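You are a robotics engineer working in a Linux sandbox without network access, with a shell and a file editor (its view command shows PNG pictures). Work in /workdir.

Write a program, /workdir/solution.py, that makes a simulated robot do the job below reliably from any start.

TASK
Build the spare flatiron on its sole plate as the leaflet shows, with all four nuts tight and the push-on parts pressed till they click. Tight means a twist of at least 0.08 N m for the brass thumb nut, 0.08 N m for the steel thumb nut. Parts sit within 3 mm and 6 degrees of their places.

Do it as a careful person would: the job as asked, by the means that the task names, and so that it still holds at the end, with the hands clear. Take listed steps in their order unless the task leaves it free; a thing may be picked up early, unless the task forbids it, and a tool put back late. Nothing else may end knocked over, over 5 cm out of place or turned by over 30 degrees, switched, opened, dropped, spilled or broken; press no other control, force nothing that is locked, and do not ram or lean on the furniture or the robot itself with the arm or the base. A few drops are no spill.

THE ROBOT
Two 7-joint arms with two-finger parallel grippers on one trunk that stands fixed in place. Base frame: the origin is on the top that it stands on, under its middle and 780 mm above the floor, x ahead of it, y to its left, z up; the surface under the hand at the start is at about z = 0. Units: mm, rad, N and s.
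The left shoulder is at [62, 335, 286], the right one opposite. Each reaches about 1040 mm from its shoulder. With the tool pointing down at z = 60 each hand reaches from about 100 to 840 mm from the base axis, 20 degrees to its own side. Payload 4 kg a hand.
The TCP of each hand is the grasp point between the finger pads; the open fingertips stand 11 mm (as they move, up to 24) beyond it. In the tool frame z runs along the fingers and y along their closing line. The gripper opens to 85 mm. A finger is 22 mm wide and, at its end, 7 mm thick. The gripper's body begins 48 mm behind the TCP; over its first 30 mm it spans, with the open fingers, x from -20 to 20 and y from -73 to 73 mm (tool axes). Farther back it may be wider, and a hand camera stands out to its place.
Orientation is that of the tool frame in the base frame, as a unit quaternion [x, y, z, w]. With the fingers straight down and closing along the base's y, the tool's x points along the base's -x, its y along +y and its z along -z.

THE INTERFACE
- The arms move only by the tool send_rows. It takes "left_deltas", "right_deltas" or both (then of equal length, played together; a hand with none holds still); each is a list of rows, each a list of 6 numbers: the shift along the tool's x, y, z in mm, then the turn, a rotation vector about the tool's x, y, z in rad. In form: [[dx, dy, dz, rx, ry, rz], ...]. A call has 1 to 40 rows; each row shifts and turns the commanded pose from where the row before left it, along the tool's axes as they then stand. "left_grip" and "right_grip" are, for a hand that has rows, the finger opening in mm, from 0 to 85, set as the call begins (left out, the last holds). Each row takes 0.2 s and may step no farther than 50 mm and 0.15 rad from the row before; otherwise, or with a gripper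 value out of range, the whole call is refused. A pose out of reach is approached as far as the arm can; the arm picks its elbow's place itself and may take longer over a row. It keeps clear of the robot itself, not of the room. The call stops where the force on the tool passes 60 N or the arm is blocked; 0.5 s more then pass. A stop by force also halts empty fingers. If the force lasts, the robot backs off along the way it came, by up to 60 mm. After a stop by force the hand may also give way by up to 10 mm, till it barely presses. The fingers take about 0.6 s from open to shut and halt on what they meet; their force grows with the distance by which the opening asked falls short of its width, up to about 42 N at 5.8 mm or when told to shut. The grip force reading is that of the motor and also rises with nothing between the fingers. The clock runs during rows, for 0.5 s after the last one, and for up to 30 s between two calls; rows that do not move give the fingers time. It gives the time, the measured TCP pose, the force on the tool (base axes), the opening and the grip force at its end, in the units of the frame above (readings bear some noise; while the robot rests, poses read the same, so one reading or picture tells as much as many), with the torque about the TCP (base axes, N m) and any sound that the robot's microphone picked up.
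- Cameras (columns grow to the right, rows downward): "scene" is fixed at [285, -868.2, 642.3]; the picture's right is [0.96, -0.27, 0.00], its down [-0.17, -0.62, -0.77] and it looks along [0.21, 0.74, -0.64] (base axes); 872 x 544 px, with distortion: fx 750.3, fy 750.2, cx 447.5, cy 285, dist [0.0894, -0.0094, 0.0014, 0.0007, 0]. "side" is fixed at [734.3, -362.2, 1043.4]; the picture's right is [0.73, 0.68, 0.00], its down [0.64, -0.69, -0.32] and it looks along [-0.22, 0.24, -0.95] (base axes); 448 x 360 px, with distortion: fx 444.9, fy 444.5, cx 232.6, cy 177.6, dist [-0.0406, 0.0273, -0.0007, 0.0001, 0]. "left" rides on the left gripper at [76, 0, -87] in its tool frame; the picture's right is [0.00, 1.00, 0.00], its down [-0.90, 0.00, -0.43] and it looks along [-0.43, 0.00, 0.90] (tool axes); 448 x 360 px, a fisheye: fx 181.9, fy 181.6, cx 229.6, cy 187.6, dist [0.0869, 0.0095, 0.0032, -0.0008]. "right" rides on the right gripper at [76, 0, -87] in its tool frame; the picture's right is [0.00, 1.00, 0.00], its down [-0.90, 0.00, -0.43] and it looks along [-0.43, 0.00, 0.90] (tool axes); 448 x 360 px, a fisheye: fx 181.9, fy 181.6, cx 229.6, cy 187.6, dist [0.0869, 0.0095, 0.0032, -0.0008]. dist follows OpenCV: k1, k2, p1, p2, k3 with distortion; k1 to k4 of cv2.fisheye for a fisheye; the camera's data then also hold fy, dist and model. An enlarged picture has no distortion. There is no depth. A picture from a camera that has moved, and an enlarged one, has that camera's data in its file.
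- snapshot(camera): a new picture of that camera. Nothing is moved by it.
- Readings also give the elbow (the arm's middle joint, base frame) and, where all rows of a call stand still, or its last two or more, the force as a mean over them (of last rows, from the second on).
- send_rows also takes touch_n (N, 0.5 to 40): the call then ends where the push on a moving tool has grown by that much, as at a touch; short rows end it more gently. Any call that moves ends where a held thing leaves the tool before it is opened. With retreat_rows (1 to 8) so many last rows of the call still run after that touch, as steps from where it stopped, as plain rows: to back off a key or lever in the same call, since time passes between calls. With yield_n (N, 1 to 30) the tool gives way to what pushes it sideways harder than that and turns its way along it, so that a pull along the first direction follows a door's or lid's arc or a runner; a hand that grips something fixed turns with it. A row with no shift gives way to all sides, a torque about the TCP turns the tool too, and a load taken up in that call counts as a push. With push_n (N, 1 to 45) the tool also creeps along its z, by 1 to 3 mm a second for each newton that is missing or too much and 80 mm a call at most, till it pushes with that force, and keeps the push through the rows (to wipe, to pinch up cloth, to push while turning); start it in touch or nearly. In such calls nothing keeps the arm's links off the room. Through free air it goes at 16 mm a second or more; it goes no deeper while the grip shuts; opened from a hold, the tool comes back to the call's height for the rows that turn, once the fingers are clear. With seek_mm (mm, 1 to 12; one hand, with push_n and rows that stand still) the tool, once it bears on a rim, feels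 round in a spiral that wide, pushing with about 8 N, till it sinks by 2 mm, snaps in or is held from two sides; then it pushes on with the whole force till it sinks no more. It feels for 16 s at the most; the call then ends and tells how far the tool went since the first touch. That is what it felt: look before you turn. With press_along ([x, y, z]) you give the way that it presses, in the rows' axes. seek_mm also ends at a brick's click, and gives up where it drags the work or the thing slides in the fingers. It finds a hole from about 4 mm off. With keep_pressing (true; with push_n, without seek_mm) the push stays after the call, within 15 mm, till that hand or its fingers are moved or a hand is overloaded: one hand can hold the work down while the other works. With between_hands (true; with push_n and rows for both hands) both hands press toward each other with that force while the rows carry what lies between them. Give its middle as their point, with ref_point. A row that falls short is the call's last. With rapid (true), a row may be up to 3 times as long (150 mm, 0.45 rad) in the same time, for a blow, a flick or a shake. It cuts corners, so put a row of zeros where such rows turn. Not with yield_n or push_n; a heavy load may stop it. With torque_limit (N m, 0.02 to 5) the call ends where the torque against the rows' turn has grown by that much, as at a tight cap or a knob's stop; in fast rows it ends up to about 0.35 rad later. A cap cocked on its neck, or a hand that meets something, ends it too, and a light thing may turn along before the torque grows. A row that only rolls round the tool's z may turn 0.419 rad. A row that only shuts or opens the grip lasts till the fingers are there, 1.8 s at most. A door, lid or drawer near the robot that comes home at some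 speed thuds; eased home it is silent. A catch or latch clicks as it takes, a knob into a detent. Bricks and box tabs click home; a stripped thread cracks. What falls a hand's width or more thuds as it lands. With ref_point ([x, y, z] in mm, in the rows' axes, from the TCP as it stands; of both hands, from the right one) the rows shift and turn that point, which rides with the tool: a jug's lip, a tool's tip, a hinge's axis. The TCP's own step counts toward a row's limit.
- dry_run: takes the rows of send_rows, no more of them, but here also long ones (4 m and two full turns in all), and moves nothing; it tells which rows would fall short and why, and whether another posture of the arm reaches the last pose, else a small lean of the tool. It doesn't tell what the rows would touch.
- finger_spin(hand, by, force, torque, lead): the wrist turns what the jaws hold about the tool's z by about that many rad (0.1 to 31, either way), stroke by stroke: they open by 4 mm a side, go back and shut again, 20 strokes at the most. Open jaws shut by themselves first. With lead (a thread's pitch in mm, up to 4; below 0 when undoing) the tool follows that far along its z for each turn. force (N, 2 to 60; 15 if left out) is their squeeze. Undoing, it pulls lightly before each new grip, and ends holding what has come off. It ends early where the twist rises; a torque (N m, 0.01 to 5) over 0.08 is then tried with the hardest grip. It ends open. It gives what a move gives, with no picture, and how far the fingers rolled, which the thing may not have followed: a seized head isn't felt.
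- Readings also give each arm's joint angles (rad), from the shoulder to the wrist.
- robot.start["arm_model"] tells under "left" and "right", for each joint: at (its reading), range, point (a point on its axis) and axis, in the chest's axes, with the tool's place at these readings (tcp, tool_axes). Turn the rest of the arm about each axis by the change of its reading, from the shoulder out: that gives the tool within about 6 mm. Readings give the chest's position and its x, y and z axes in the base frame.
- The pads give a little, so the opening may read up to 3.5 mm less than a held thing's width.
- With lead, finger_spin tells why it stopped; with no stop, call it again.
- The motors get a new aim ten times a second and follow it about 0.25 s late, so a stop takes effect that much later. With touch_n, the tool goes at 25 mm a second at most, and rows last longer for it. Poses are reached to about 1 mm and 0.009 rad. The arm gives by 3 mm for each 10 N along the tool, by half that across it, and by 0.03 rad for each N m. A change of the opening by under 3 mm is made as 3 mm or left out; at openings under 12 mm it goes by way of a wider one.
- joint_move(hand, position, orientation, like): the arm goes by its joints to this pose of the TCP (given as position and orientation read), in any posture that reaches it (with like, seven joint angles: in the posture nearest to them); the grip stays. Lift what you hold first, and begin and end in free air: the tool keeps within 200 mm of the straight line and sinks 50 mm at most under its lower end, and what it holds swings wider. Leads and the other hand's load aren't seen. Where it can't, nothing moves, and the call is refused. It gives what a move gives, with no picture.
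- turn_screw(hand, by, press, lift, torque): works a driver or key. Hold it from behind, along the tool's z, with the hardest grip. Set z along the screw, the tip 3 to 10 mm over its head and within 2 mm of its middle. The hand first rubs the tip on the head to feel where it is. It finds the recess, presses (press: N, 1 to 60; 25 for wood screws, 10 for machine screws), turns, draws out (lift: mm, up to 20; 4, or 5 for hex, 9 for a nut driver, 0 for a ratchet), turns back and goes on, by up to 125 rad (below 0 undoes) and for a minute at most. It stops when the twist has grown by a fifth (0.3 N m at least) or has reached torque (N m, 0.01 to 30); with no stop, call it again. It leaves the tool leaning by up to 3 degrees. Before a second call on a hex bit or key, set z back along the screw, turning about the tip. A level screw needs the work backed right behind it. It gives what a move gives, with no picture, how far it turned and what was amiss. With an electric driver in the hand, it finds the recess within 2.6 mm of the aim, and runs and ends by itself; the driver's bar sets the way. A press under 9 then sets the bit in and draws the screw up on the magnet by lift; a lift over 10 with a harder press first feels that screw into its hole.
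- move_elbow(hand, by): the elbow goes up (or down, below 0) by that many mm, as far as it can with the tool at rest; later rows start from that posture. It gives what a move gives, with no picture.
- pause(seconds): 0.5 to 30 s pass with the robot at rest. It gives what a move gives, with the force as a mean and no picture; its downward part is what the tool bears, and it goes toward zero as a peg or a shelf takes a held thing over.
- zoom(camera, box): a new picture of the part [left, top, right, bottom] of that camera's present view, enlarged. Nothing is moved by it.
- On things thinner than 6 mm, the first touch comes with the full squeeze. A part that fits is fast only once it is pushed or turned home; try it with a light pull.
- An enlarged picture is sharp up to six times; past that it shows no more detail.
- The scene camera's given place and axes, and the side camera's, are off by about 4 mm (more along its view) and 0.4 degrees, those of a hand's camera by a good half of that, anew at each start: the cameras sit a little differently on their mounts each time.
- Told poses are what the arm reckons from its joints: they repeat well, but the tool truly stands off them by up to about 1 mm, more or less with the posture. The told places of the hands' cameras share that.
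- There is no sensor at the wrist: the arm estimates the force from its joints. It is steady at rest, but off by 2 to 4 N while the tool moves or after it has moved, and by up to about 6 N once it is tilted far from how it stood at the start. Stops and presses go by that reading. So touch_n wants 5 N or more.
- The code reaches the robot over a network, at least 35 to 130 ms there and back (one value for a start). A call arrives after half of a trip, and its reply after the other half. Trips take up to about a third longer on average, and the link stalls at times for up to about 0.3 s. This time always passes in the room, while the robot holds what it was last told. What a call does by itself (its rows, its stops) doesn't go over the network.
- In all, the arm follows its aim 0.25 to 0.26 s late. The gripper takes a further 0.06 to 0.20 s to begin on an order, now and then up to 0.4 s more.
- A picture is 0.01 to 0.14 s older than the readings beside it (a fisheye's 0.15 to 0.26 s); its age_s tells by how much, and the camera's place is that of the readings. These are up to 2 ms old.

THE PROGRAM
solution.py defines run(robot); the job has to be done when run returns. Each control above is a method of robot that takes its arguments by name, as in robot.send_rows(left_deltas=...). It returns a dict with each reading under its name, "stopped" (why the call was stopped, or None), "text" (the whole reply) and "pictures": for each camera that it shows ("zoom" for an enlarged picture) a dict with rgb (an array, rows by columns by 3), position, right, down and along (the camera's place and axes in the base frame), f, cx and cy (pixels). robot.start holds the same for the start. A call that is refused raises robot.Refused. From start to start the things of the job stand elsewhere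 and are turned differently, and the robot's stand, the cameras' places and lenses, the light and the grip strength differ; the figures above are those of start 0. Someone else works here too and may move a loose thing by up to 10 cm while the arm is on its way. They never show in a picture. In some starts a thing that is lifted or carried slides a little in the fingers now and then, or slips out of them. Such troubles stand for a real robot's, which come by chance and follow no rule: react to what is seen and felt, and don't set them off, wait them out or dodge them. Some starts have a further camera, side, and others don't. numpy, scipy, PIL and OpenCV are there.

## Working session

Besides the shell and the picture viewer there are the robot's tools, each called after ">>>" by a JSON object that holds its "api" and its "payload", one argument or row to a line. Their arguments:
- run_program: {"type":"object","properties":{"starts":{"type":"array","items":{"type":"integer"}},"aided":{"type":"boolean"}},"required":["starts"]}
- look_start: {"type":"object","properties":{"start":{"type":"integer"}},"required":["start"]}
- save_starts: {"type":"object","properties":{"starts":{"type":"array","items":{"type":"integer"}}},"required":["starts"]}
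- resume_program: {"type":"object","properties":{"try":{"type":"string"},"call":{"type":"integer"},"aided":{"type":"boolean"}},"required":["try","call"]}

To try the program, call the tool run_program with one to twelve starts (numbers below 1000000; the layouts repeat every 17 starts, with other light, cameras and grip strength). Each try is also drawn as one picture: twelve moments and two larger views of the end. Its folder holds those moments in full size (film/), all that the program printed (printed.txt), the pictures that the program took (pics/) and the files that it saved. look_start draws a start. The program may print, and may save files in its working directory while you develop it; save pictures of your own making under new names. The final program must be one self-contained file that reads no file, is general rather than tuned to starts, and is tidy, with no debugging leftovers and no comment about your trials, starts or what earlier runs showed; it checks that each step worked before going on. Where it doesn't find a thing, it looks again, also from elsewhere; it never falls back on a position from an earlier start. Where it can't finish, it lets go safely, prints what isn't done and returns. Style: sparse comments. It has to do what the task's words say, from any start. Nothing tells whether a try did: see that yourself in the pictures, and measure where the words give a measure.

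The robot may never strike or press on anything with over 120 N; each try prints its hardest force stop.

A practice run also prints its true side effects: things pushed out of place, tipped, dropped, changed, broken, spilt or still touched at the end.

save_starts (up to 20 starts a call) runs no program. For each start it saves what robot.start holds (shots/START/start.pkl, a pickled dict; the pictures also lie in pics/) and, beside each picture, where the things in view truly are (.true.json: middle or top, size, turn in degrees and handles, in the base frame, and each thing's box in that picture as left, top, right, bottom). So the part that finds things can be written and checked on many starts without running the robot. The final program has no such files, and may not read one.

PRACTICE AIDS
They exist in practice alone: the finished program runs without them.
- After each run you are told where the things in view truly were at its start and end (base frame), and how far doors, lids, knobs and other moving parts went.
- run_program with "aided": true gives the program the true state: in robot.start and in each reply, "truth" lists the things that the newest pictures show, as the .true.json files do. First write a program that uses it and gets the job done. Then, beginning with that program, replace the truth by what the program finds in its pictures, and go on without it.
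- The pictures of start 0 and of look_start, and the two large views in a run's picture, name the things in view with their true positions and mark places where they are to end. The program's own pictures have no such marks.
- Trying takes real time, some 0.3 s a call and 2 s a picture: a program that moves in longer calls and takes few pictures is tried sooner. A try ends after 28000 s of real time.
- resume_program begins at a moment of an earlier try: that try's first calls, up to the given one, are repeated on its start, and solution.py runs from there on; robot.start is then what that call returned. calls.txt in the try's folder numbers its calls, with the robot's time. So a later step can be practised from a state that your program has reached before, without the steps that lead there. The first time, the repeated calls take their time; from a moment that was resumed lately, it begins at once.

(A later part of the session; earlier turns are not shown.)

>>> {"api": "run_program", "payload": {
  "starts": [1,2,3,5,6,7,8,9,10,12,14,16],
  "aided": true
}}

```text
start 1: the program ran to its end; ended at 4304 s after 2067 calls; force stops 0; side effects: none; picture: runs/022_start1/film.png
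truly, at the start (base frame, mm): beige heating element middle [244.0, -152.0, 18.0], turned 45.0 degrees; black pressure plate middle [304.0, -212.0, 20.0], turned 45.0 degrees; white ceramic spacer middle [420.0, -222.0, 13.0], turned 174.0 degrees; blue thermostat middle [480.0, -124.0, 18.0], turned 35.0 degrees; brown terminal block middle [487.0, -285.0, 19.0], turned -176.0 degrees; shiny iron cover middle [618.0, 200.0, 29.0], turned 45.0 degrees; red iron deck middle [677.0, 125.0, 21.0], turned 45.0 degrees; brass thumb nut middle [545.0, -260.0, 5.0], turned 30.0 degrees; brass thumb nut middle [603.0, -186.0, 5.0], turned 26.0 degrees; yellow spindle middle [345.0, -121.0, 15.0], turned 179.0 degrees; green thermal fuse middle [196.0, -235.0, 16.0], turned -163.0 degrees; steel thumb nut middle [356.0, -308.0, 15.0], turned 129.0 degrees; steel thumb nut middle [400.0, -118.0, 15.0], turned 7.0 degrees; black temperature knob middle [390.0, -347.0, 15.0], turned 145.0 degrees; red iron handle middle [827.0, 90.0, 22.0], turned 88.0 degrees; small pilot bulb middle [651.0, -51.0, 15.0], turned 149.0 degrees
truly, at the end (base frame, mm): beige heating element middle [480.0, -23.0, 18.0], turned 45.0 degrees; black pressure plate middle [480.0, -23.0, 23.0], turned 45.0 degrees; white ceramic spacer middle [479.0, -23.0, 31.0], turned -144.0 degrees; blue thermostat middle [485.0, -16.0, 44.0], turned 45.0 degrees; brown terminal block middle [510.0, -171.0, 19.0], turned 1.0 degrees; shiny iron cover middle [483.0, -20.0, 36.0], turned 45.0 degrees; red iron deck middle [474.0, -27.0, 61.0], turned 45.0 degrees; brass thumb nut middle [471.0, -57.0, 32.0], turned -175.0 degrees; brass thumb nut middle [445.0, -30.0, 32.0], turned -16.0 degrees; yellow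 spindle middle [480.0, -22.0, 61.0], turned -48.0 degrees; green thermal fuse middle [510.0, -171.0, 33.0], turned 32.0 degrees; steel thumb nut middle [519.0, 17.0, 76.0], turned -12.0 degrees; steel thumb nut middle [566.0, -86.0, 15.0], turned 52.0 degrees; black temperature knob middle [390.0, -347.0, 15.0], turned 145.0 degrees; red iron handle middle [827.0, 91.0, 22.0], turned 88.0 degrees; small pilot bulb middle [650.0, -53.0, 15.0], turned -116.0 degrees
FAILED fuse Hopeless('no fuse is to be seen')
FAILED front steel nut Hopeless('it cannot be brought upright')
10 built

start 2: the simulator could not run this start; take another

start 3: the simulator could not run this start; take another

start 5: the program ran to its end; ended at 11044 s after 5384 calls; force stops 0; side effects: none; picture: runs/022_start5/film.png
truly, at the start (base frame, mm): beige heating element middle [244.0, -152.0, 18.0], turned 45.0 degrees; black pressure plate middle [304.0, -212.0, 20.0], turned 45.0 degrees; white ceramic spacer middle [339.0, -380.0, 13.0], turned -122.0 degrees; blue thermostat middle [491.0, -277.0, 18.0], turned -16.0 degrees; brown terminal block middle [207.0, -303.0, 14.0], turned 93.0 degrees; shiny iron cover middle [618.0, 200.0, 29.0], turned 45.0 degrees; red iron deck middle [677.0, 125.0, 21.0], turned 45.0 degrees; brass thumb nut middle [265.0, -309.0, 14.0], turned -26.0 degrees; brass thumb nut middle [391.0, -217.0, 14.0], turned 32.0 degrees; yellow spindle middle [600.0, -194.0, 9.0], turned -2.0 degrees; green thermal fuse middle [375.0, -327.0, 16.0], turned -78.0 degrees; steel thumb nut middle [353.0, -84.0, 15.0], turned 75.0 degrees; steel thumb nut middle [434.0, -286.0, 15.0], turned 38.0 degrees; black temperature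 knob middle [515.0, -117.0, 15.0], turned -65.0 degrees; red iron handle middle [730.0, -15.0, 22.0], turned 63.0 degrees; small pilot bulb middle [597.0, 33.0, 15.0], turned 155.0 degrees
truly, at the end (base frame, mm): beige heating element middle [484.0, -27.0, 23.0], turned 49.0 degrees; black pressure plate middle [484.0, -27.0, 29.0], turned 49.0 degrees; white ceramic spacer middle [355.0, -384.0, 13.0], turned -122.0 degrees; blue thermostat middle [507.0, -279.0, 18.0], turned -15.0 degrees; brown terminal block middle [210.0, -304.0, 10.0], turned 85.0 degrees; shiny iron cover middle [628.0, 199.0, 29.0], turned 46.0 degrees; red iron deck middle [688.0, 124.0, 21.0], turned 46.0 degrees; brass thumb nut middle [413.0, 1.0, 14.0], turned -155.0 degrees; brass thumb nut middle [593.0, -75.0, 14.0], turned -157.0 degrees; yellow spindle middle [615.0, -199.0, 6.0], turned -23.0 degrees; green thermal fuse middle [391.0, -331.0, 16.0], turned -78.0 degrees; steel thumb nut middle [366.0, -88.0, 15.0], turned 75.0 degrees; steel thumb nut middle [449.0, -289.0, 15.0], turned 39.0 degrees; black temperature knob middle [529.0, -119.0, 15.0], turned -65.0 degrees; red iron handle middle [743.0, -15.0, 22.0], turned 64.0 degrees; small pilot bulb middle [609.0, 30.0, 15.0], turned -125.0 degrees
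FAILED left brass nut Hopeless('its pins are not where they were')
FAILED right brass nut Hopeless('its pins are not where they were')
2 built

start 6: the program ran to its end; ended at 4388 s after 1899 calls; force stops 0; side effects: iron fuse on the floor; shop keys was pushed out of place; picture: runs/022_start6/film.png
truly, at the start (base frame, mm): beige heating element middle [244.0, -152.0, 18.0], turned 45.0 degrees; black pressure plate middle [304.0, -212.0, 20.0], turned 45.0 degrees; white ceramic spacer middle [508.0, -210.0, 13.0], turned 30.0 degrees; blue thermostat middle [194.0, -279.0, 15.0], turned 46.0 degrees; brown terminal block middle [489.0, -141.0, 19.0], turned 1.0 degrees; shiny iron cover middle [618.0, 200.0, 29.0], turned 45.0 degrees; red iron deck middle [677.0, 125.0, 21.0], turned 45.0 degrees; brass thumb nut middle [368.0, -86.0, 14.0], turned -148.0 degrees; brass thumb nut middle [310.0, -362.0, 14.0], turned 86.0 degrees; yellow spindle middle [249.0, -342.0, 6.0], turned -18.0 degrees; green thermal fuse middle [501.0, -299.0, 6.0], turned 47.0 degrees; steel thumb nut middle [518.0, -103.0, 15.0], turned -94.0 degrees; steel thumb nut middle [422.0, -152.0, 15.0], turned 151.0 degrees; black temperature knob middle [551.0, -173.0, 15.0], turned -129.0 degrees; red iron handle middle [701.0, -40.0, 22.0], turned 65.0 degrees; small pilot bulb middle [545.0, -53.0, 15.0], turned -24.0 degrees
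truly, at the end (base frame, mm): beige heating element middle [658.0, 0.0, 18.0], turned 179.0 degrees; black pressure plate middle [658.0, 0.0, 24.0], turned 179.0 degrees; white ceramic spacer middle [602.0, -155.0, 13.0], turned 29.0 degrees; blue thermostat middle [191.0, -271.0, 9.0], turned 65.0 degrees; brown terminal block middle [582.0, -85.0, 19.0], turned 1.0 degrees; shiny iron cover middle [715.0, 254.0, 29.0], turned 44.0 degrees; red iron deck middle [774.0, 178.0, 21.0], turned 44.0 degrees; brass thumb nut middle [714.0, -11.0, 32.0], turned -69.0 degrees; brass thumb nut middle [606.0, -9.0, 32.0], turned 19.0 degrees; yellow spindle middle [287.0, -405.0, 6.0], turned 67.0 degrees; green thermal fuse middle [640.0, -646.0, -773.0], turned -64.0 degrees; steel thumb nut middle [682.0, -69.0, 15.0], turned -129.0 degrees; steel thumb nut middle [516.0, -96.0, 15.0], turned 150.0 degrees; black temperature knob middle [644.0, -118.0, 15.0], turned -130.0 degrees; red iron handle middle [810.0, 11.0, 22.0], turned 75.0 degrees; small pilot bulb middle [665.0, 58.0, 15.0], turned -108.0 degrees
FAILED left brass nut Hopeless('no brass nut is to be seen')
FAILED right brass nut Hopeless('no brass nut is to be seen')
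2 built

start 7: the program ran to its end; ended at 3706 s after 1751 calls; force stops 0; side effects: none; picture: runs/022_start7/film.png
truly, at the start (base frame, mm): beige heating element middle [244.0, -152.0, 18.0], turned 45.0 degrees; black pressure plate middle [304.0, -212.0, 20.0], turned 45.0 degrees; white ceramic spacer middle [549.0, -207.0, 13.0], turned -90.0 degrees; blue thermostat middle [427.0, -321.0, 18.0], turned 51.0 degrees; brown terminal block middle [325.0, -423.0, 8.0], turned 53.0 degrees; shiny iron cover middle [618.0, 200.0, 29.0], turned 45.0 degrees; red iron deck middle [677.0, 125.0, 21.0], turned 45.0 degrees; brass thumb nut middle [500.0, -204.0, 14.0], turned -82.0 degrees; brass thumb nut middle [337.0, -351.0, 14.0], turned 114.0 degrees; yellow spindle middle [400.0, -366.0, 15.0], turned -95.0 degrees; green thermal fuse middle [610.0, -183.0, 6.0], turned 45.0 degrees; steel thumb nut middle [432.0, -162.0, 15.0], turned -84.0 degrees; steel thumb nut middle [531.0, -258.0, 8.0], turned -134.0 degrees; black temperature knob middle [527.0, -89.0, 15.0], turned -162.0 degrees; red iron handle middle [743.0, 5.0, 22.0], turned 71.0 degrees; small pilot bulb middle [578.0, 67.0, 15.0], turned 144.0 degrees
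truly, at the end (base frame, mm): beige heating element middle [478.0, -26.0, 18.0], turned 45.0 degrees; black pressure plate middle [476.0, -26.0, 23.0], turned 45.0 degrees; white ceramic spacer middle [477.0, -26.0, 31.0], turned 13.0 degrees; blue thermostat middle [483.0, -20.0, 44.0], turned 46.0 degrees; brown terminal block middle [422.0, -81.0, 26.0], turned 45.0 degrees; shiny iron cover middle [480.0, -24.0, 36.0], turned 45.0 degrees; red iron deck middle [471.0, -32.0, 60.0], turned 45.0 degrees; brass thumb nut middle [442.0, -33.0, 32.0], turned -151.0 degrees; brass thumb nut middle [469.0, -60.0, 32.0], turned -80.0 degrees; yellow spindle middle [478.0, -25.0, 61.0], turned -57.0 degrees; green thermal fuse middle [422.0, -81.0, 36.0], turned -84.0 degrees; steel thumb nut middle [517.0, 14.0, 71.0], turned -95.0 degrees; steel thumb nut middle [437.0, -65.0, 71.0], turned 156.0 degrees; black temperature knob middle [478.0, -25.0, 75.0], turned -26.0 degrees; red iron handle middle [477.0, -26.0, 103.0], turned 45.0 degrees; small pilot bulb middle [515.0, 12.0, 142.0], turned 170.0 degrees
18 built

start 8: the program did not end by itself; ended at 146 s after 107 calls; force stops 0; side effects: none; picture: runs/022_start8/film.png
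truly, at the start (base frame, mm): beige heating element middle [209.0, -116.0, 18.0], turned 45.0 degrees; black pressure plate middle [269.0, -176.0, 20.0], turned 45.0 degrees; white ceramic spacer middle [153.0, -206.0, 13.0], turned -116.0 degrees; blue thermostat middle [298.0, -366.0, 18.0], turned 171.0 degrees; brown terminal block middle [504.0, -200.0, 19.0], turned -38.0 degrees; shiny iron cover middle [582.0, 236.0, 29.0], turned 45.0 degrees; red iron deck middle [641.0, 161.0, 21.0], turned 45.0 degrees; brass thumb nut middle [197.0, -293.0, 5.0], turned 7.0 degrees; brass thumb nut middle [378.0, -169.0, 14.0], turned -38.0 degrees; yellow spindle middle [251.0, -307.0, 15.0], turned -161.0 degrees; green thermal fuse middle [187.0, -232.0, 16.0], turned 103.0 degrees; steel thumb nut middle [445.0, -238.0, 15.0], turned 62.0 degrees; steel thumb nut middle [371.0, -335.0, 15.0], turned 80.0 degrees; black temperature knob middle [574.0, -126.0, 15.0], turned -135.0 degrees; red iron handle middle [753.0, 112.0, 22.0], turned -95.0 degrees; small pilot bulb middle [685.0, -15.0, 15.0], turned -172.0 degrees
truly, at the end (base frame, mm): beige heating element middle [209.0, -116.0, 18.0], turned 45.0 degrees; black pressure plate middle [269.0, -176.0, 20.0], turned 45.0 degrees; white ceramic spacer middle [153.0, -206.0, 13.0], turned -116.0 degrees; blue thermostat middle [298.0, -366.0, 18.0], turned 171.0 degrees; brown terminal block middle [504.0, -200.0, 19.0], turned -38.0 degrees; shiny iron cover middle [582.0, 236.0, 29.0], turned 45.0 degrees; red iron deck middle [641.0, 161.0, 21.0], turned 45.0 degrees; brass thumb nut middle [197.0, -293.0, 5.0], turned 7.0 degrees; brass thumb nut middle [378.0, -169.0, 14.0], turned -38.0 degrees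; yellow spindle middle [251.0, -307.0, 15.0], turned -161.0 degrees; green thermal fuse middle [187.0, -232.0, 16.0], turned 103.0 degrees; steel thumb nut middle [445.0, -238.0, 15.0], turned 62.0 degrees; steel thumb nut middle [371.0, -335.0, 15.0], turned 80.0 degrees; black temperature knob middle [574.0, -126.0, 15.0], turned -135.0 degrees; red iron handle middle [753.0, 112.0, 22.0], turned -95.0 degrees; small pilot bulb middle [685.0, -15.0, 15.0], turned -172.0 degrees

start 9: the simulator could not run this start; take another

start 10: the program ran to its end; ended at 8803 s after 4085 calls; force stops 0; side effects: none; picture: runs/022_start10/film.png
truly, at the start (base frame, mm): beige heating element middle [244.0, -152.0, 18.0], turned 45.0 degrees; black pressure plate middle [304.0, -212.0, 20.0], turned 45.0 degrees; white ceramic spacer middle [487.0, -312.0, 4.0], turned 171.0 degrees; blue thermostat middle [420.0, -319.0, 18.0], turned 48.0 degrees; brown terminal block middle [351.0, -407.0, 19.0], turned -85.0 degrees; shiny iron cover middle [618.0, 200.0, 29.0], turned 45.0 degrees; red iron deck middle [677.0, 125.0, 21.0], turned 45.0 degrees; brass thumb nut middle [473.0, -275.0, 14.0], turned 52.0 degrees; brass thumb nut middle [416.0, -158.0, 14.0], turned -134.0 degrees; yellow spindle middle [302.0, -388.0, 9.0], turned -122.0 degrees; green thermal fuse middle [468.0, -178.0, 16.0], turned -116.0 degrees; steel thumb nut middle [571.0, -136.0, 15.0], turned 135.0 degrees; steel thumb nut middle [550.0, -251.0, 6.0], turned 20.0 degrees; black temperature knob middle [372.0, -123.0, 15.0], turned -58.0 degrees; red iron handle middle [742.0, 71.0, 47.0], turned 45.0 degrees; small pilot bulb middle [642.0, -130.0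, 15.0], turned -172.0 degrees
truly, at the end (base frame, mm): beige heating element middle [430.0, -21.0, 23.0], turned 51.0 degrees; black pressure plate middle [429.0, -21.0, 29.0], turned 51.0 degrees; white ceramic spacer middle [487.0, -312.0, 4.0], turned 171.0 degrees; blue thermostat middle [381.0, -322.0, 18.0], turned 47.0 degrees; brown terminal block middle [310.0, -410.0, 19.0], turned -86.0 degrees; shiny iron cover middle [582.0, 195.0, 29.0], turned 44.0 degrees; red iron deck middle [640.0, 119.0, 21.0], turned 44.0 degrees; brass thumb nut middle [415.0, -10.0, 37.0], turned 85.0 degrees; brass thumb nut middle [470.0, -149.0, 14.0], turned -82.0 degrees; yellow spindle middle [265.0, -393.0, 6.0], turned 37.0 degrees; green thermal fuse middle [429.0, -182.0, 16.0], turned -117.0 degrees; steel thumb nut middle [533.0, -141.0, 15.0], turned 134.0 degrees; steel thumb nut middle [550.0, -251.0, 6.0], turned 20.0 degrees; black temperature knob middle [333.0, -126.0, 15.0], turned -58.0 degrees; red iron handle middle [706.0, 64.0, 47.0], turned 44.0 degrees; small pilot bulb middle [636.0, -144.0, 6.0], turned -88.0 degrees
FAILED left brass nut Hopeless('its pins are not where they were')
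FAILED right brass nut Hopeless('its pins are not where they were')
2 built

start 12: the program did not end by itself; ended at 150 s after 108 calls; force stops 0; side effects: none; picture: runs/022_start12/film.png
truly, at the start (base frame, mm): beige heating element middle [209.0, -116.0, 18.0], turned 45.0 degrees; black pressure plate middle [269.0, -176.0, 20.0], turned 45.0 degrees; white ceramic spacer middle [482.0, -222.0, 13.0], turned 17.0 degrees; blue thermostat middle [434.0, -208.0, 18.0], turned -136.0 degrees; brown terminal block middle [179.0, -243.0, 19.0], turned -171.0 degrees; shiny iron cover middle [582.0, 236.0, 29.0], turned 45.0 degrees; red iron deck middle [641.0, 160.0, 21.0], turned 45.0 degrees; brass thumb nut middle [390.0, -149.0, 14.0], turned -19.0 degrees; brass thumb nut middle [547.0, -149.0, 14.0], turned 131.0 degrees; yellow spindle middle [438.0, -158.0, 15.0], turned -28.0 degrees; green thermal fuse middle [336.0, -192.0, 16.0], turned -138.0 degrees; steel thumb nut middle [336.0, -80.0, 15.0], turned -23.0 degrees; steel thumb nut middle [332.0, -239.0, 15.0], turned -171.0 degrees; black temperature knob middle [459.0, -104.0, 15.0], turned -98.0 degrees; red iron handle middle [749.0, 122.0, 22.0], turned 18.0 degrees; small pilot bulb middle [562.0, -16.0, 15.0], turned 77.0 degrees
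truly, at the end (base frame, mm): beige heating element middle [209.0, -116.0, 18.0], turned 45.0 degrees; black pressure plate middle [269.0, -176.0, 20.0], turned 45.0 degrees; white ceramic spacer middle [482.0, -222.0, 13.0], turned 17.0 degrees; blue thermostat middle [434.0, -208.0, 18.0], turned -136.0 degrees; brown terminal block middle [179.0, -243.0, 19.0], turned -171.0 degrees; shiny iron cover middle [582.0, 236.0, 29.0], turned 45.0 degrees; red iron deck middle [641.0, 160.0, 21.0], turned 45.0 degrees; brass thumb nut middle [390.0, -149.0, 14.0], turned -19.0 degrees; brass thumb nut middle [547.0, -149.0, 14.0], turned 131.0 degrees; yellow spindle middle [438.0, -158.0, 15.0], turned -28.0 degrees; green thermal fuse middle [336.0, -192.0, 16.0], turned -138.0 degrees; steel thumb nut middle [336.0, -80.0, 15.0], turned -23.0 degrees; steel thumb nut middle [332.0, -239.0, 15.0], turned -171.0 degrees; black temperature knob middle [459.0, -104.0, 15.0], turned -98.0 degrees; red iron handle middle [749.0, 122.0, 22.0], turned 18.0 degrees; small pilot bulb middle [562.0, -16.0, 15.0], turned 77.0 degrees

start 14: the program crashed; ended at 5653 s after 2643 calls; force stops 3, the hardest at 66 N; side effects: none; picture: runs/022_start14/film.png
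truly, at the start (base frame, mm): beige heating element middle [244.0, -152.0, 18.0], turned 45.0 degrees; black pressure plate middle [304.0, -212.0, 20.0], turned 45.0 degrees; white ceramic spacer middle [225.0, -289.0, 13.0], turned -121.0 degrees; blue thermostat middle [267.0, -318.0, 18.0], turned 133.0 degrees; brown terminal block middle [494.0, -132.0, 19.0], turned -48.0 degrees; shiny iron cover middle [618.0, 200.0, 29.0], turned 45.0 degrees; red iron deck middle [677.0, 125.0, 21.0], turned 45.0 degrees; brass thumb nut middle [302.0, -383.0, 7.0], turned 132.0 degrees; brass thumb nut middle [535.0, -270.0, 5.0], turned 108.0 degrees; yellow spindle middle [367.0, -118.0, 15.0], turned -168.0 degrees; green thermal fuse middle [583.0, -220.0, 7.0], turned -22.0 degrees; steel thumb nut middle [444.0, -317.0, 15.0], turned 39.0 degrees; steel thumb nut middle [760.0, -39.0, 6.0], turned 111.0 degrees; black temperature knob middle [421.0, -199.0, 15.0], turned 2.0 degrees; red iron handle middle [742.0, 71.0, 47.0], turned 45.0 degrees; small pilot bulb middle [555.0, -99.0, 15.0], turned 4.0 degrees
truly, at the end (base frame, mm): beige heating element middle [583.0, 85.0, 22.0], turned 108.0 degrees; black pressure plate middle [584.0, 85.0, 27.0], turned 108.0 degrees; white ceramic spacer middle [226.0, -219.0, 13.0], turned -123.0 degrees; blue thermostat middle [268.0, -251.0, 18.0], turned 131.0 degrees; brown terminal block middle [501.0, -72.0, 19.0], turned -50.0 degrees; shiny iron cover middle [640.0, 259.0, 29.0], turned 42.0 degrees; red iron deck middle [694.0, 177.0, 21.0], turned 43.0 degrees; brass thumb nut middle [601.0, 22.0, 36.0], turned -69.0 degrees; brass thumb nut middle [491.0, 138.0, 14.0], turned 116.0 degrees; yellow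 spindle middle [374.0, -56.0, 15.0], turned -170.0 degrees; green thermal fuse middle [583.0, -220.0, 7.0], turned -22.0 degrees; steel thumb nut middle [444.0, -255.0, 15.0], turned 37.0 degrees; steel thumb nut middle [760.0, -39.0, 6.0], turned 111.0 degrees; black temperature knob middle [426.0, -137.0, 15.0], turned 0.0 degrees; red iron handle middle [758.0, 120.0, 47.0], turned 43.0 degrees; small pilot bulb middle [564.0, -42.0, 15.0], turned 2.0 degrees
FAILED left brass nut Hopeless('its pins are not where they were')
FAILED right brass nut Hopeless('the hand fell short')
Traceback (most recent call last):
  File "solution.py", line 2352, in run
    show('end', B.stereo(carry(B.sole.pose, (0, 0, 90)), 110, 170), [])
                ~~~~~~~~^^^^^^^^^^^^^^^^^^^^^^^^^^^^^^^^^^^^^^^^^^
  File "solution.py", line 1637, in stereo
    self.travel(arm, T, grip=85, still=3)
    ~~~~~~~~~~~^^^^^^^^^^^^^^^^^^^^^^^^^^
  File "solution.py", line 1535, in travel
    if not any(way(arm, goal, balls, skip, grip=grip, step=24 if self.held else 45, still=still) for way in ways):
           ~~~^^^^^^^^^^^^^^^^^^^^^^^^^^^^^^^^^^^^^^^^^^^^^^^^^^^^^^^^^^^^^^^^^^^^^^^^^^^^^^^^^^^^^^^^^^^^^^^^^^^
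  File "solution.py", line 1535, in <genexpr>
    if not any(way(arm, goal, balls, skip, grip=grip, step=24 if self.held else 45, still=still) for way in ways):
               ~~~^^^^^^^^^^^^^^^^^^^^^^^^^^^^^^^^^^^^^^^^^^^^^^^^^^^^^^^^^^^^^^^^^^^^^^^^^^^^^^
  File "solution.py", line 1542, in glide
    self.go(arm, *path, **options)
    ~~~~~~~^^^^^^^^^^^^^^^^^^^^^^^
  File "solution.py", line 1566, in go
    raise Trouble(reply['stopped'] or 'the hand fell short')
<run_path>.Trouble: the hand fell short

start 16: the simulator could not run this start; take another
```

```bash
cd /workdir; ls runs | grep 022; for s in 8 12; do ls runs/022_start$s; tail -5 runs/022_start$s/log.txt; tail -2 runs/022_start$s/trace.txt | cut -c1-300; cat runs/022_start$s/printed.txt | tail; done
```

```text
022_start1
022_start10
022_start12
022_start14
022_start16
022_start2
022_start3
022_start5
022_start6
022_start7
022_start8
022_start9
calls.txt
film
film.png
log.txt
pics
printed.txt
solution.py
state_0018_element.pkl
trace.txt
[0 0s] board 0.73 [472. -16.   9.] 45.0
[9 6s] calibration right [-0.35  2.08 -1.67] [ 0.06 -0.01 -0.2 ] 0.92
[18 12s] calibration left [ 2.68 -0.46 -2.68] [-0.02 -0.03  0.15] 0.84
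[18 12s] ===== element real 18 cpu 2
[107 146s] survey [466.64 -14.2    8.26] 45.02 0.72 0.69 [0.83 0.81 0.82]
106 145.6 real 165 cpu 3 send_rows {'right_deltas': '4 rows', 'right_grip': 85.0} -> None [524.3, 249.7, 204.4] [-1.0, 0.0, 0.2] 85.2 [1.094, 0.96, 0.017, 0.798, 0.511, 1.159, -0.19] [223.0, -25.8, 526.8] {}
107 145.6 real 166 cpu 3 zoom {'camera': 'right', 'box': [160, 68, 298, 207]} -> None None None None None None {}
calls.txt
film
film.png
log.txt
pics
printed.txt
solution.py
state_0018_element.pkl
trace.txt
[0 0s] board 0.83 [468. -16.   9.] 45.0
[9 6s] calibration right [-0.9   1.7   1.19] [ 0.03 -0.02 -0.16] 0.93
[18 12s] calibration left [-0.7  -0.04  0.21] [ 0.02 -0.03  0.08] 0.87
[18 12s] ===== element real 18 cpu 2
[108 150s] survey [466.87 -14.37   8.71] 45.05 0.79 0.7 [0.92 0.87 0.85]
107 149.7 real 171 cpu 3 send_rows {'right_deltas': '4 rows', 'right_grip': 85.0} -> None [520.9, 249.5, 204.2] [-1.7, 1.3, 4.1] 85.2 [1.101, 0.953, 0.024, 0.815, 0.51, 1.148, -0.199] [220.1, -26.9, 530.0] {}
108 149.7 real 171 cpu 3 zoom {'camera': 'right', 'box': [159, 67, 299, 207]} -> None None None None None None {}
```

```bash
cd /workdir && for s in 5 10; do echo "######## $s"; grep -v "views #" runs/022_start$s/log.txt | head -75 | cut -c1-260; done
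```

```text
######## 5
[0 0s] board 0.88 [504. -44.   9.] 45.0
[9 6s] calibration right [-0.62 -0.79 -1.3 ] [ 0.07  0.05 -0.02] 0.93
[18 12s] calibration left [-0.75  0.47  2.96] [-0.1  -0.05  0.09] 0.92
[18 12s] ===== element real 18 cpu 2
[92 123s] survey [502.63 -48.95   8.38] 45.05 0.6 0.58 [1.05 1.03 1.06]
[92 123s] review 16  heating_element:85/t0 deck:83/t0 pressure_plate:79/t0 handle:79/t91 cover:67/t0 brass_nut:81/t0 knob:78/t180 brass_nut:80/t0 lamp_cap:76/t90 spacer:75/t0 steel_nut:72/t0 thermostat:69/t0 steel_nut:72/t0 terminal_block:68/t14 fuse:71/t0 cor
[105 142s] measure heating element [-0.37  0.28  0.09] [ 0. -0. -0.] [np.float64(0.9)] 0.0
[105 142s] plan True left w 56 tool [ 0.  0. -1.] tips 1.0 merit 5.31 lean 0.0 goal [-0.71 -0.71  0.   -0.   -0.   -1.  ]
[108 151s] grip 56.0 46.8 [0.9 0.3 1.1] [ 0.31  0.2  -0.04]
[108 151s] sight [array([-64.,  64., -20.]), array([-64., -64.,  -0.])] [0.97 0.92] 51.19 18
[115 161s] pins [-0.4  -0.13 -0.3 ] [ 0.   -0.   -0.07] 0.86 4
[118 169s]   held [ 0.35 -0.06  0.58] [0.03 4.13 0.1 ] 0.89 56.0
[118 169s]   held [ 0.34 -0.06  0.61] [0.03 4.14 0.1 ] 0.89 56.0
[120 176s] touch [ 0.07 -0.81  0.53] [-0.5 -0.5  0.6]
[129 185s] inspect [ 0.06 -0.86  0.66] [0.35 0.03 0.1 ] 0.93
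[129 185s] ===== plate real 1247 cpu 146
[136 197s] measure pressure plate [-0.27  0.1  -0.01] [ 0.   -0.    0.11] [np.float64(0.92)] 0.0
[136 197s] plan True left w 56 tool [ 0.  0. -1.] tips 1.0 merit 6.28 lean 0.0 goal [-0.71 -0.71  0.   -0.   -0.   -1.  ]
[139 205s] grip 56.0 46.9 [0.5 0.6 0.7] [0.18 0.12 0.21]
[139 205s] sight [array([-64.,  64., -20.]), array([-64., -64.,  -0.])] [0.97 0.92] 51.29 18
[146 215s] pins [-0.02  0.26  0.36] [0. 0. 0.] 0.83 4
[149 219s]   held [-0.05 -0.01  0.06] [-0.01 -0.14 -0.04] 0.88 56.0
[149 219s]   held [-0.05 -0.01  0.07] [-0.01 -0.15 -0.04] 0.88 56.0
[151 225s] touch [ 0.08 -0.92  0.01] [ 0.5  0.1 -1.4]
[160 232s] inspect [ 0.1  -1.14  0.13] [ 0.49 -0.23 -0.17] 0.85
[160 232s] ===== left brass nut real 1342 cpu 148
[166 241s] close 2  brass_nut:83/t0 | leads spacer:66 steel:58 bulb:58 spacer:51 cpu 163
[166 241s]   end brass nut 0.89 0.01
[166 241s]   end brass nut 0.95 0.0
[173 274s] measure brass nut [-0.2  -0.17 -0.1 ] [ 0.  0. -0.] [np.float64(0.84)] 0.0
[173 274s] plan False right w 16 tool [-0.63  0.   -0.78] tips 0.78 merit 3.85 lean 10.35 goal [-0.44 -0.76 -0.48  0.24  0.42 -0.88]
[176 280s] grip 14.8 46.2 [-2.1  1.3 -1.6] [-0.83 -0.16  0.14]
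[179 287s]   held [0.2  0.02 0.06] [ 0.01 -0.2  -0.01] 0.94 14.8
[179 287s]   held [0.18 0.02 0.1 ] [ 0.01 -0.26 -0.01] 0.94 14.8
[181 291s] put down [ 0.49 -0.07  0.63] [-3.1  0.   0.4]
[193 308s] close 2  brass_nut:80/t0 | leads steel:56 spacer:56 bulb:53 cpu 176
[193 308s]   end brass nut 0.9 0.01
[193 308s]   end brass nut 0.94 0.0
[198 344s] measure brass nut [ 0.07 -0.3   0.23] [ 0.  0. -0.] [np.float64(0.86)] 0.0
[198 344s] plan True right w 16 tool [-0.  0. -1.] tips 1.0 merit 5.16 lean 0.0 goal [ 0.71  0.71 -0.   -0.   -0.   -1.  ]
[201 350s] grip 16.0 46.5 [-1.3  2.9  0.1] [-0.34  0.53 -0.13]
[201 350s] sight [array([-0., 38., -0.]), array([-38., -38.,   0.])] [1. 1.] 33.5 13
[206 356s] pins [-1.35 -0.95  0.33] [-0.  0. -0.] 0.8 2
[208 359s]   held [ 0.05  0.04 -0.19] [ 0.01 -0.42  0.  ] 0.89 16.0
[208 359s]   held [ 0.5   0.04 -0.85] [ 0.   -0.46 -0.  ] 0.9 16.0
[210 362s] touch [-0.15  0.06  5.32] [-1.4  0.3 -0.4]
[212 365s] TROUBLE left brass nut there is no room to turn the nut
[223 381s] review 2  brass_nut:77/t12!T0 | leads cpu 183
[235 404s] close 2  brass_nut:83/t0 | leads steel:57 spacer:61 bulb:55 cpu 192
[235 404s]   end brass nut 0.95 0.0
[235 404s]   end brass nut 0.89 0.01
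[240 420s] measure brass nut [-0.04 -0.34  0.94] [ 0. -0. -0.] [np.float64(0.83)] 0.0
[240 420s] plan True right w 16 tool [ 0.  0. -1.] tips 1.0 merit 5.16 lean 0.0 goal [ 0.5   0.87 -0.   -0.   -0.   -1.  ]
[243 425s] grip 15.2 46.7 [-2.1  1.1 -0.1] [ 0.09 -0.34  0.16]
[243 425s] sight [array([-0., 38., -0.]), array([-38., -38.,   0.])] [0.11 0.  ] 33.52 13
[248 435s] pins [ 0.05  0.14 -0.01] [ 0. -0.  0.] 0.91 2
[250 438s]   held [0.63 0.04 0.1 ] [ 0.02 -0.33  0.  ] 0.87 15.2
[250 438s]   held [ 0.88  0.03 -0.23] [ 0.02 -0.25  0.  ] 0.88 15.2
[252 441s] touch [-0.25 -0.2  14.01] [-2.2  0.3 -0.8]
[253 443s] touch [ 0.26  0.08 13.92] [-1.9  0.6  0. ]
[254 444s] sight [array([-0., 38., -0.]), array([-38., -38.,  -0.])] [0.11 0.  ] 33.54 13
[260 452s] pins [ 0.24  0.06 -0.03] [ 0. -0.  0.] 0.91 2
[262 454s]   held [-1.13  0.02 -0.69] [ 0.   -0.57  0.  ] 0.77 14.8
[262 454s]   held [-0.02  0.01 -2.22] [-0.   -0.24  0.  ] 0.85 14.8
[264 457s] touch [ 0.41  0.59 14.93] [-1.1  1.8  0.4]
[265 459s] touch [ 0.15  0.51 14.93] [-2.1  0.   0.6]
[266 460s] TROUBLE left brass nut it does not go over its pins
[271 467s]   held [ 0.11 -0.03 -0.21] [ 0.   -0.37  0.  ] 0.8 14.8
[271 467s]   held [ 1.13 -0.03 -1.53] [-0.01  0.35  0.  ] 0.86 14.8
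[273 470s] put down [ 0.86  0.13 -0.1 ] [-3.6  0.2 -0.1]
[284 485s] review 2  brass_nut:80/t4 knob:76/t0 cord_sleeve:76/t96 brass_nut:74/t0 brass_nut:67/t180!FAR85 spindle:64/t90 bulb:61/t90 | leads bulb:58 bulb:60 bulb:54 sleeve:50 spindle:48 cpu 215
[293 522s] close 2  brass_nut:82/t0 | leads steel:58 spacer:60 bulb:54 cpu 225
[293 522s]   end brass nut 0.95 0.0
[293 522s]   end brass nut 0.89 0.0
[298 538s] measure brass nut [ 0.18 -0.32 -0.  ] [-0.  0.  0.] [np.float64(0.86)] 0.0
######## 10
[0 0s] board 0.83 [500. -52.   9.] 45.0
[9 6s] calibration right [-0.37  0.87 -5.81] [-0.1  -0.04  0.07] 0.95
[18 13s] calibration left [-0.67  1.72  0.9 ] [ 0.13 -0.02  0.12] 0.86
[18 13s] ===== element real 20 cpu 2
[92 128s] survey [502.46 -49.2    8.65] 45.05 0.8 0.77 [1.08 1.09 1.12]
[92 128s] review 16  heating_element:84/t0 deck:83/t0 pressure_plate:81/t0 handle:79/t0 cover:66/t0 lamp_cap:82/t90 knob:79/t0 brass_nut:80/t0 thermostat:75/t0 brass_nut:78/t0 spacer:76/t0 spindle:74/t123 terminal_block:69/t0 fuse:70/t0 steel_nut:72/t0 steel_n
[105 145s] measure heating element [ 0.21 -0.38 -0.22] [ 0.   -0.    0.11] [np.float64(0.88)] 0.0
[105 145s] plan True left w 56 tool [ 0.  0. -1.] tips 1.0 merit 5.31 lean 0.0 goal [-0.71 -0.71 -0.    0.    0.   -1.  ]
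[108 151s] grip 55.9 37.5 [-1.7  0.5 -0.8] [ 0.01 -0.14 -0.24]
[108 151s] sight [array([-64.,  64., -20.]), array([-64., -64., -20.])] [0.97 0.97] 47.36 18
[115 160s] pins [ 0.54  0.04 -0.1 ] [ 0.   -0.    0.17] 0.83 4
[118 164s]   held [ 0.75 -0.06  0.03] [-0.07 -0.1   0.33] 0.87 55.9
[118 164s]   held [ 0.77 -0.06  0.  ] [-0.08 -0.08  0.33] 0.87 55.9
[120 171s] touch [ 0.31 -0.42 -0.08] [-0.8 -0.1  0.9]
[129 178s] inspect [ 0.16 -0.14 -0.37] [ 0.56 -0.01  0.03] 0.86
[129 178s] ===== plate real 1296 cpu 149
[136 185s] measure pressure plate [ 0.34 -0.11  0.11] [-0.    0.    0.15] [np.float64(0.89)] 0.0
[136 185s] plan True left w 56 tool [-0. -0. -1.] tips 1.0 merit 6.28 lean 0.0 goal [-0.7  -0.71 -0.    0.    0.   -1.  ]
[139 192s] grip 55.9 37.9 [-1.4  1.2  0.1] [-0.35 -0.33  0.26]
[139 192s] sight [array([-64.,  64., -20.]), array([-64., -64.,  -0.])] [0.97 0.97] 50.64 18
[146 201s] pins [ 0.14 -0.01 -0.65] [0.   0.   0.08] 0.74 4
[149 204s]   held [-0.45 -0.06  0.43] [ 0.06 -0.01  0.21] 0.86 55.9
[149 204s]   held [-0.5  -0.06  0.51] [ 0.06 -0.08  0.21] 0.86 55.9
[151 211s] touch [0.58 0.02 0.17] [ 0.6 -0.3 -2. ]
[160 219s] inspect [ 0.58 -0.17  0.04] [ 0.83 -0.16  0.17] 0.8
[160 219s] ===== left brass nut real 1379 cpu 151
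[169 238s] close 2  brass_nut:79/t0 | leads spacer:66 steel:57 bulb:54 cpu 166
[169 238s]   end brass nut 0.95 0.0
[169 238s]   end brass nut 0.89 0.01
[176 280s] measure brass nut [-0.47 -0.02  0.31] [-0.  0. -0.] [np.float64(0.87)] 0.0
[176 280s] plan True right w 16 tool [-0. -0. -1.] tips 1.5 merit 4.91 lean 0.0 goal [ 0.7   0.71  0.    0.    0.   -1.  ]
[179 286s] grip 15.1 38.2 [ 1.  -0.1  0.5] [ 0.01 -0.21  0.44]
[179 286s] sight [array([ 0., 38., -0.]), array([-38., -38.,  -0.])] [1. 1.] 32.51 13
[184 294s] pins [-1.76 -0.27  0.76] [ 0.  0. -0.] 0.81 2
[186 296s]   held [-0.31  0.04 -0.31] [ 0.02 -0.3   0.  ] 0.86 15.1
[186 296s]   held [ 0.37  0.05 -1.31] [ 0.02 -0.21  0.  ] 0.88 15.1
[188 300s] touch [0.19 0.09 5.31] [1. 0. 0.]
[190 303s] TROUBLE left brass nut there is no room to turn the nut
[201 319s] review 2  brass_nut:79/t9!T0 | leads cpu 172
[210 335s] close 2  brass_nut:83/t1 | leads steel:67 spacer:69 bulb:58 cpu 208
[210 335s]   end brass nut 0.9 0.0
[210 335s]   end brass nut 0.95 0.0
[210 335s] TROUBLE left brass nut there is no room to turn the nut
[221 382s] review 2  brass_nut:81/t3 | leads cpu 213
[230 401s] close 2  brass_nut:86/t0 | leads steel:55 spacer:48 cpu 234
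[230 401s]   end brass nut 0.89 0.0
[230 401s]   end brass nut 0.9 0.01
[235 436s] measure brass nut [0.13 0.07 0.18] [ 0. -0. -0.] [np.float64(0.88)] 0.0
[235 436s] plan True right w 16 tool [-0.  0. -1.] tips 1.0 merit 5.16 lean 0.0 goal [ 0.5   0.87  0.    0.    0.   -1.  ]
[238 441s] grip 14.9 37.7 [-1. -1.  2.] [0.08 0.41 0.26]
[238 441s] sight [array([ 0., 38., -0.]), array([-38., -38.,  -0.])] [0. 0.] 32.57 13
[243 448s] pins [-0.09  0.11  0.01] [-0.  0. -0.] 0.97 2
[245 451s]   held [ 0.1   0.04 -0.1 ] [ 0.01 -0.13  0.  ] 0.83 14.9
[245 451s]   held [ 0.72  0.04 -0.91] [0.01 0.53 0.  ] 0.85 14.9
[247 454s] touch [ 0.64 -0.11 15.92] [-1.8  0.2  2.2]
[248 455s] touch [ 0.64 -0.01 15.92] [-1.8  1.4  1.3]
[249 457s] sight [array([ 0., 38., -0.]), array([-38., -38.,  -0.])] [0. 0.] 32.59 13
[254 462s] pins [ 0.05 -0.09 -0.  ] [-0.  0. -0.] 0.98 2
[256 465s]   held [ 0.05  0.02 -0.12] [ 0.    0.02 -0.  ] 0.84 14.9
[256 465s]   held [ 0.64  0.02 -0.91] [ 0.01  0.66 -0.  ] 0.86 14.9
[258 468s] touch [-0.33 -0.09 16.34] [-1.6 -0.8  0.2]
[259 469s] touch [-0.26  0.09 16.24] [-0.5 -1.3  0.4]
[260 470s] TROUBLE left brass nut it does not go over its pins
[265 478s]   held [ 0.04 -0.01 -0.1 ] [-0.   -0.21  0.  ] 0.89 14.9
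[265 478s]   held [ 0.38 -0.01 -0.57] [-0.01 -0.    0.  ] 0.9 14.9
[267 482s] put down [ 0.36 -0.04  0.64] [-0.6 -1.3  1.3]
[278 496s] review 2  brass_nut:79/t0 | leads cpu 241
[287 512s] close 2  brass_nut:82/t0 | leads steel:58 spacer:59 bulb:51 cpu 251
[287 512s]   end brass nut 0.95 0.0
[287 512s]   end brass nut 0.89 0.0
[292 537s] measure brass nut [0.36 0.03 0.74] [-0. -0.  0.] [np.float64(0.87)] 0.0
[292 537s] plan True right w 16 tool [ 0. -0. -1.] tips 1.0 merit 5.16 lean 0.0 goal [ 0.5   0.87  0.    0.    0.   -1.  ]
[295 542s] grip 15.9 37.4 [0.4 0.9 0.3] [-0.   -0.37  0.01]
[295 542s] sight [array([ 0., 38., -0.]), array([-38., -38.,  -0.])] [0. 0.] 32.5 13
[300 549s] pins [-0.31  0.49  0.02] [0. 0. 0.] 0.98 2
```

```bash
cd /workdir && for s in 6; do echo "######## $s"; grep -v "views #\|  end \|  held\|sight" runs/022_start$s/log.txt | sed -n '20,100p' | cut -c1-230; done
```

```text
######## 6
[160 221s] ===== left brass nut real 1357 cpu 138
[170 239s] close 2  brass_nut:82/t0 | leads spacer:65 steel:59 fuse:47 bulb:52 cpu 160
[181 289s] measure brass nut [-0.11 -0.67  0.39] [-0. -0.  0.] [np.float64(0.85)] 0.0
[181 289s] plan True right w 16 tool [ 0. -0. -1.] tips 1.5 merit 4.91 lean 0.0 goal [ 0.87  0.5  -0.   -0.   -0.   -1.  ]
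[184 296s] grip 14.7 48.7 [ 0.2  1.1 -1.4] [ 0.08  0.04 -0.41]
[189 302s] pins [-0.32 -0.77  0.18] [ 0.  0. -0.] 0.53 2
[190 305s] TROUBLE left brass nut the hand fell short
[196 314s] TROUBLE left brass nut the hand fell short
[204 324s] put down [-0.06  0.06 18.94] [ 1.6 -1.4 -0.1]
[215 339s] review 2  handle:79/t91 lamp_cap:73/t90 cord_sleeve:63/t96 bulb:63/t6!T88 bulb:59/t0!FAR131 | leads brass:51 sleeve:48 bulb:50 cpu 183
[227 396s] close 2  brass_nut:83/t0 | leads cpu 199
[236 445s] close 2  brass_nut:82/t0 | leads steel:50 spacer:48 cpu 208
[244 478s] measure brass nut [ 0.23 -0.06 -0.11] [-0. -0. -0.] [np.float64(0.77)] 0.0
[244 478s] plan False right w 16 tool [-0.47 -0.27 -0.84] tips 1.27 merit 3.63 lean 4.35 goal [-0.76  0.44  0.48 -0.42  0.24 -0.88]
[247 485s] grip 15.7 48.9 [ 1.4 -0.1 -1.4] [0.1  0.75 0.52]
[253 500s] put down [-0.2   0.39 -1.13] [ 2.4  2.9 -2.2]
[265 516s] close 2  brass_nut:81/t0 | leads steel:49 spacer:52 cpu 221
[270 539s] measure brass nut [-0.27 -0.07 -0.29] [ 0. -0. -0.] [np.float64(0.83)] 0.0
[270 539s] plan True right w 16 tool [ 0.  0. -1.] tips 2.0 merit 4.59 lean 0.0 goal [ 0.71  0.71 -0.   -0.   -0.   -1.  ]
[273 544s] grip 16.1 48.9 [ 0.6  1.5 -1.8] [-0.11  0.23 -0.21]
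[278 553s] pins [ 0.92 -0.43 -0.1 ] [-0. -0.  0.] 0.04 2
[278 553s] TROUBLE left brass nut its pins are not where they were
[285 568s] put down [-0.08  0.31 -0.46] [ 2.9  2.4 -0.7]
[297 584s] review 2  brass_nut:78/t0 knob:70/t0 spacer:73/t180 terminal_block:66/t0 | leads spacer:69 brass:60 brass:50 spacer:52 cpu 240
[306 614s] close 2  brass_nut:81/t0 | leads spacer:61 steel:56 bulb:53 cpu 249
[311 631s] measure brass nut [-0.12  0.18 -0.08] [-0. -0. -0.] [np.float64(0.84)] 0.0
[311 631s] plan True right w 16 tool [ 0. -0. -1.] tips 1.5 merit 4.91 lean 0.0 goal [ 0.71  0.71 -0.   -0.   -0.   -1.  ]
[314 636s] grip 16.1 48.7 [ 2.1  2.5 -0.5] [ 0.02 -0.15  0.34]
[319 646s] pins [ 0.92 -0.4  -0.09] [-0. -0.  0.] 0.03 2
[319 646s] TROUBLE left brass nut its pins are not where they were
[327 660s] put down [-0.29 -0.28 -0.45] [ 1.7  2.  -1.9]
[338 675s] review 2  brass_nut:81/t0 | leads brass:47 cpu 255
[466 862s] survey [496.73 -44.     9.37] 44.51 0.12 0.04 [0.91 0.88 0.88]
[466 862s] review 30  deck:77/t0 handle:71/t91 cover:66/t0 terminal_block:76/t0 brass_nut:80/t0 knob:76/t180 lamp_cap:76/t90 thermostat:73/t0 spacer:71/t180 fuse:72/t90 steel_nut:66/t0 spindle:66/t90 cord_sleeve:63/t96 bulb:62/t90
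[475 905s] close 2  brass_nut:82/t0 | leads steel:51 spacer:55 cpu 401
[485 937s] measure brass nut [-0.03 -0.76  0.15] [ 0. -0.  0.] [np.float64(0.85)] 0.0
[485 937s] plan True right w 16 tool [ 0.  0. -1.] tips 1.5 merit 4.91 lean 0.0 goal [ 0.71  0.7  -0.   -0.   -0.   -1.  ]
[488 942s] grip 14.7 48.4 [ 1.8  1.2 -3. ] [-0.31 -0.24 -0.65]
[493 950s] pins [ 0.47 -0.07 -0.05] [-0. -0.  0.] 0.04 2
[493 950s] TROUBLE left brass nut its pins are not where they were
[497 958s] TROUBLE left brass nut the hand fell short
[505 968s] put down [-0.96  0.29 17.34] [ 0.9  2.8 -2. ]
[516 981s] review 2  steel_nut:74/t0 steel_nut:68/t0 brass_nut:59/t3!FAR141 cord_sleeve:59/t84 | leads bulb:67 bulb:59 bulb:56 brass:50 sleeve:53 brass:51 brass:53 steel:52 steel:51 cap:49 bulb:48 cpu 422
[525 1013s] close 2  spacer:80/t0 | leads brass:57 bulb:57 steel:49 cpu 438
[534 1040s] review 2  knob:77/t180 lamp_cap:77/t93 brass_nut:73/t0!FAR25 | leads cap:50 cpu 454
[543 1076s] close 2  | leads spindle:49 brass:50 sleeve:48 cpu 468
[552 1105s] review 2  bulb:75/t61!FAR214 bulb:67/t85 | leads brass:53 brass:51 cpu 478
[561 1138s] close 2  terminal_block:77/t0 | leads cpu 489
[570 1180s] close 2  | leads cpu 494
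[576 1194s] close 2  | leads brass:50 spindle:48 cpu 505
[588 1248s] close 2  | leads cpu 517
[597 1302s] close 2  thermostat:86/t0 | leads bulb:55 fuse:55 brass:53 cpu 526
[609 1336s] close 2  steel_nut:76/t0 | leads brass:54 knob:54 bulb:51 cpu 543
[767 1687s] survey [498.62 -47.05   8.99] 44.03 0.09 0.05 [0.94 0.9  0.9 ]
[767 1687s] review 36  deck:80/t0 handle:73/t91 cover:70/t0 knob:74/t0 thermostat:72/t0 terminal_block:72/t0 lamp_cap:70/t90 spindle:68/t90 spacer:69/t0 steel_nut:66/t0 steel_nut:62/t0 cord_sleeve:58/t96 fuse:58/t90 bulb:61/t90 | 
[776 1729s] close 2  steel_nut:76/t0 | leads bulb:58 brass:54 spacer:52 cpu 688
[785 1761s] close 2  spacer:75/t0 | leads brass:54 bulb:59 steel:50 cpu 706
[794 1802s] close 2  steel_nut:75/t0 knob:55/t89!FAR106 | leads brass:54 bulb:58 cpu 730
[803 1846s] close 2  thermostat:79/t0 | leads bulb:70 sleeve:54 fuse:53 brass:52 cpu 747
[812 1889s] review 2  | leads brass:49 cpu 751
[821 1905s] close 2  | leads cap:47 cpu 762
[829 1930s] REFUSED left [ 175.4 -199.6  226.4] [ 1.13  0.58 -0.04  1.39 -0.36  1.16  0.55] [   0.95 -178.95  204.12] [ 2.01  0.53 -0.    1.65  0.66  1.02 -0.81] it found no way there; nothing moved
[834 1940s]    reply move_elbow {'hand': 'left', 'by': 84.50343414111614} |  | left hand out of reach, approached as far as the arm can: row 1
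[1000 2302s] survey [498.92 -49.58   8.63] 43.4 0.09 0.05 [0.9  0.87 0.87]
[1000 2302s] review 36  deck:78/t0 handle:73/t91 cover:68/t0 knob:71/t0 thermostat:71/t0 lamp_cap:72/t91 terminal_block:69/t0 steel_nut:68/t0 spacer:65/t0 steel_nut:60/t0 cord_sleeve:61/t96 fuse:57/t90 bulb:61/t0!FAR3 | leads bras
[1014 2352s] close 2  steel_nut:73/t0 | leads bulb:52 brass:49 cpu 931
[1016 2374s]    reply send_rows {'right_deltas': '7 rows', 'right_grip': 85.0} |  | heard: thud, thud
[1023 2384s] close 2  steel_nut:76/t0 cord_sleeve:51/t105 | leads brass:52 spacer:54 bulb:52 cpu 962
[1032 2428s] close 2  spacer:80/t0 | leads brass:57 bulb:62 cpu 978
[1199 2735s] survey [502.15 -51.92   8.61] 43.16 0.09 0.05 [0.91 0.88 0.87]
[1199 2735s] review 36  deck:79/t0 cover:71/t0 handle:73/t91 knob:76/t180 terminal_block:71/t0 thermostat:70/t0 lamp_cap:70/t90 spacer:70/t180 steel_nut:67/t0 spindle:65/t90 steel_nut:62/t0 cord_sleeve:60/t96 bulb:64/t90 | leads b
[1213 2785s] close 2  spacer:75/t180 | leads brass:57 bulb:60 steel:53 cpu 1121
[1222 2812s] close 2  steel_nut:77/t0 | leads brass:53 bulb:56 cpu 1132
[1228 2830s] close 2  steel_nut:74/t0 | leads brass:55 bulb:52 cpu 1157
[1228 2830s] FAILED left brass nut Traceback (most recent call last):
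  File "solution.py", line 2345, in run
    try: B.build(name)
         ~~~~~~~^^^^^^
  File "solution.py", line 2199, in build
    body = self.find(step.kind, near)
  File "solution.py", line 1745, in find
```

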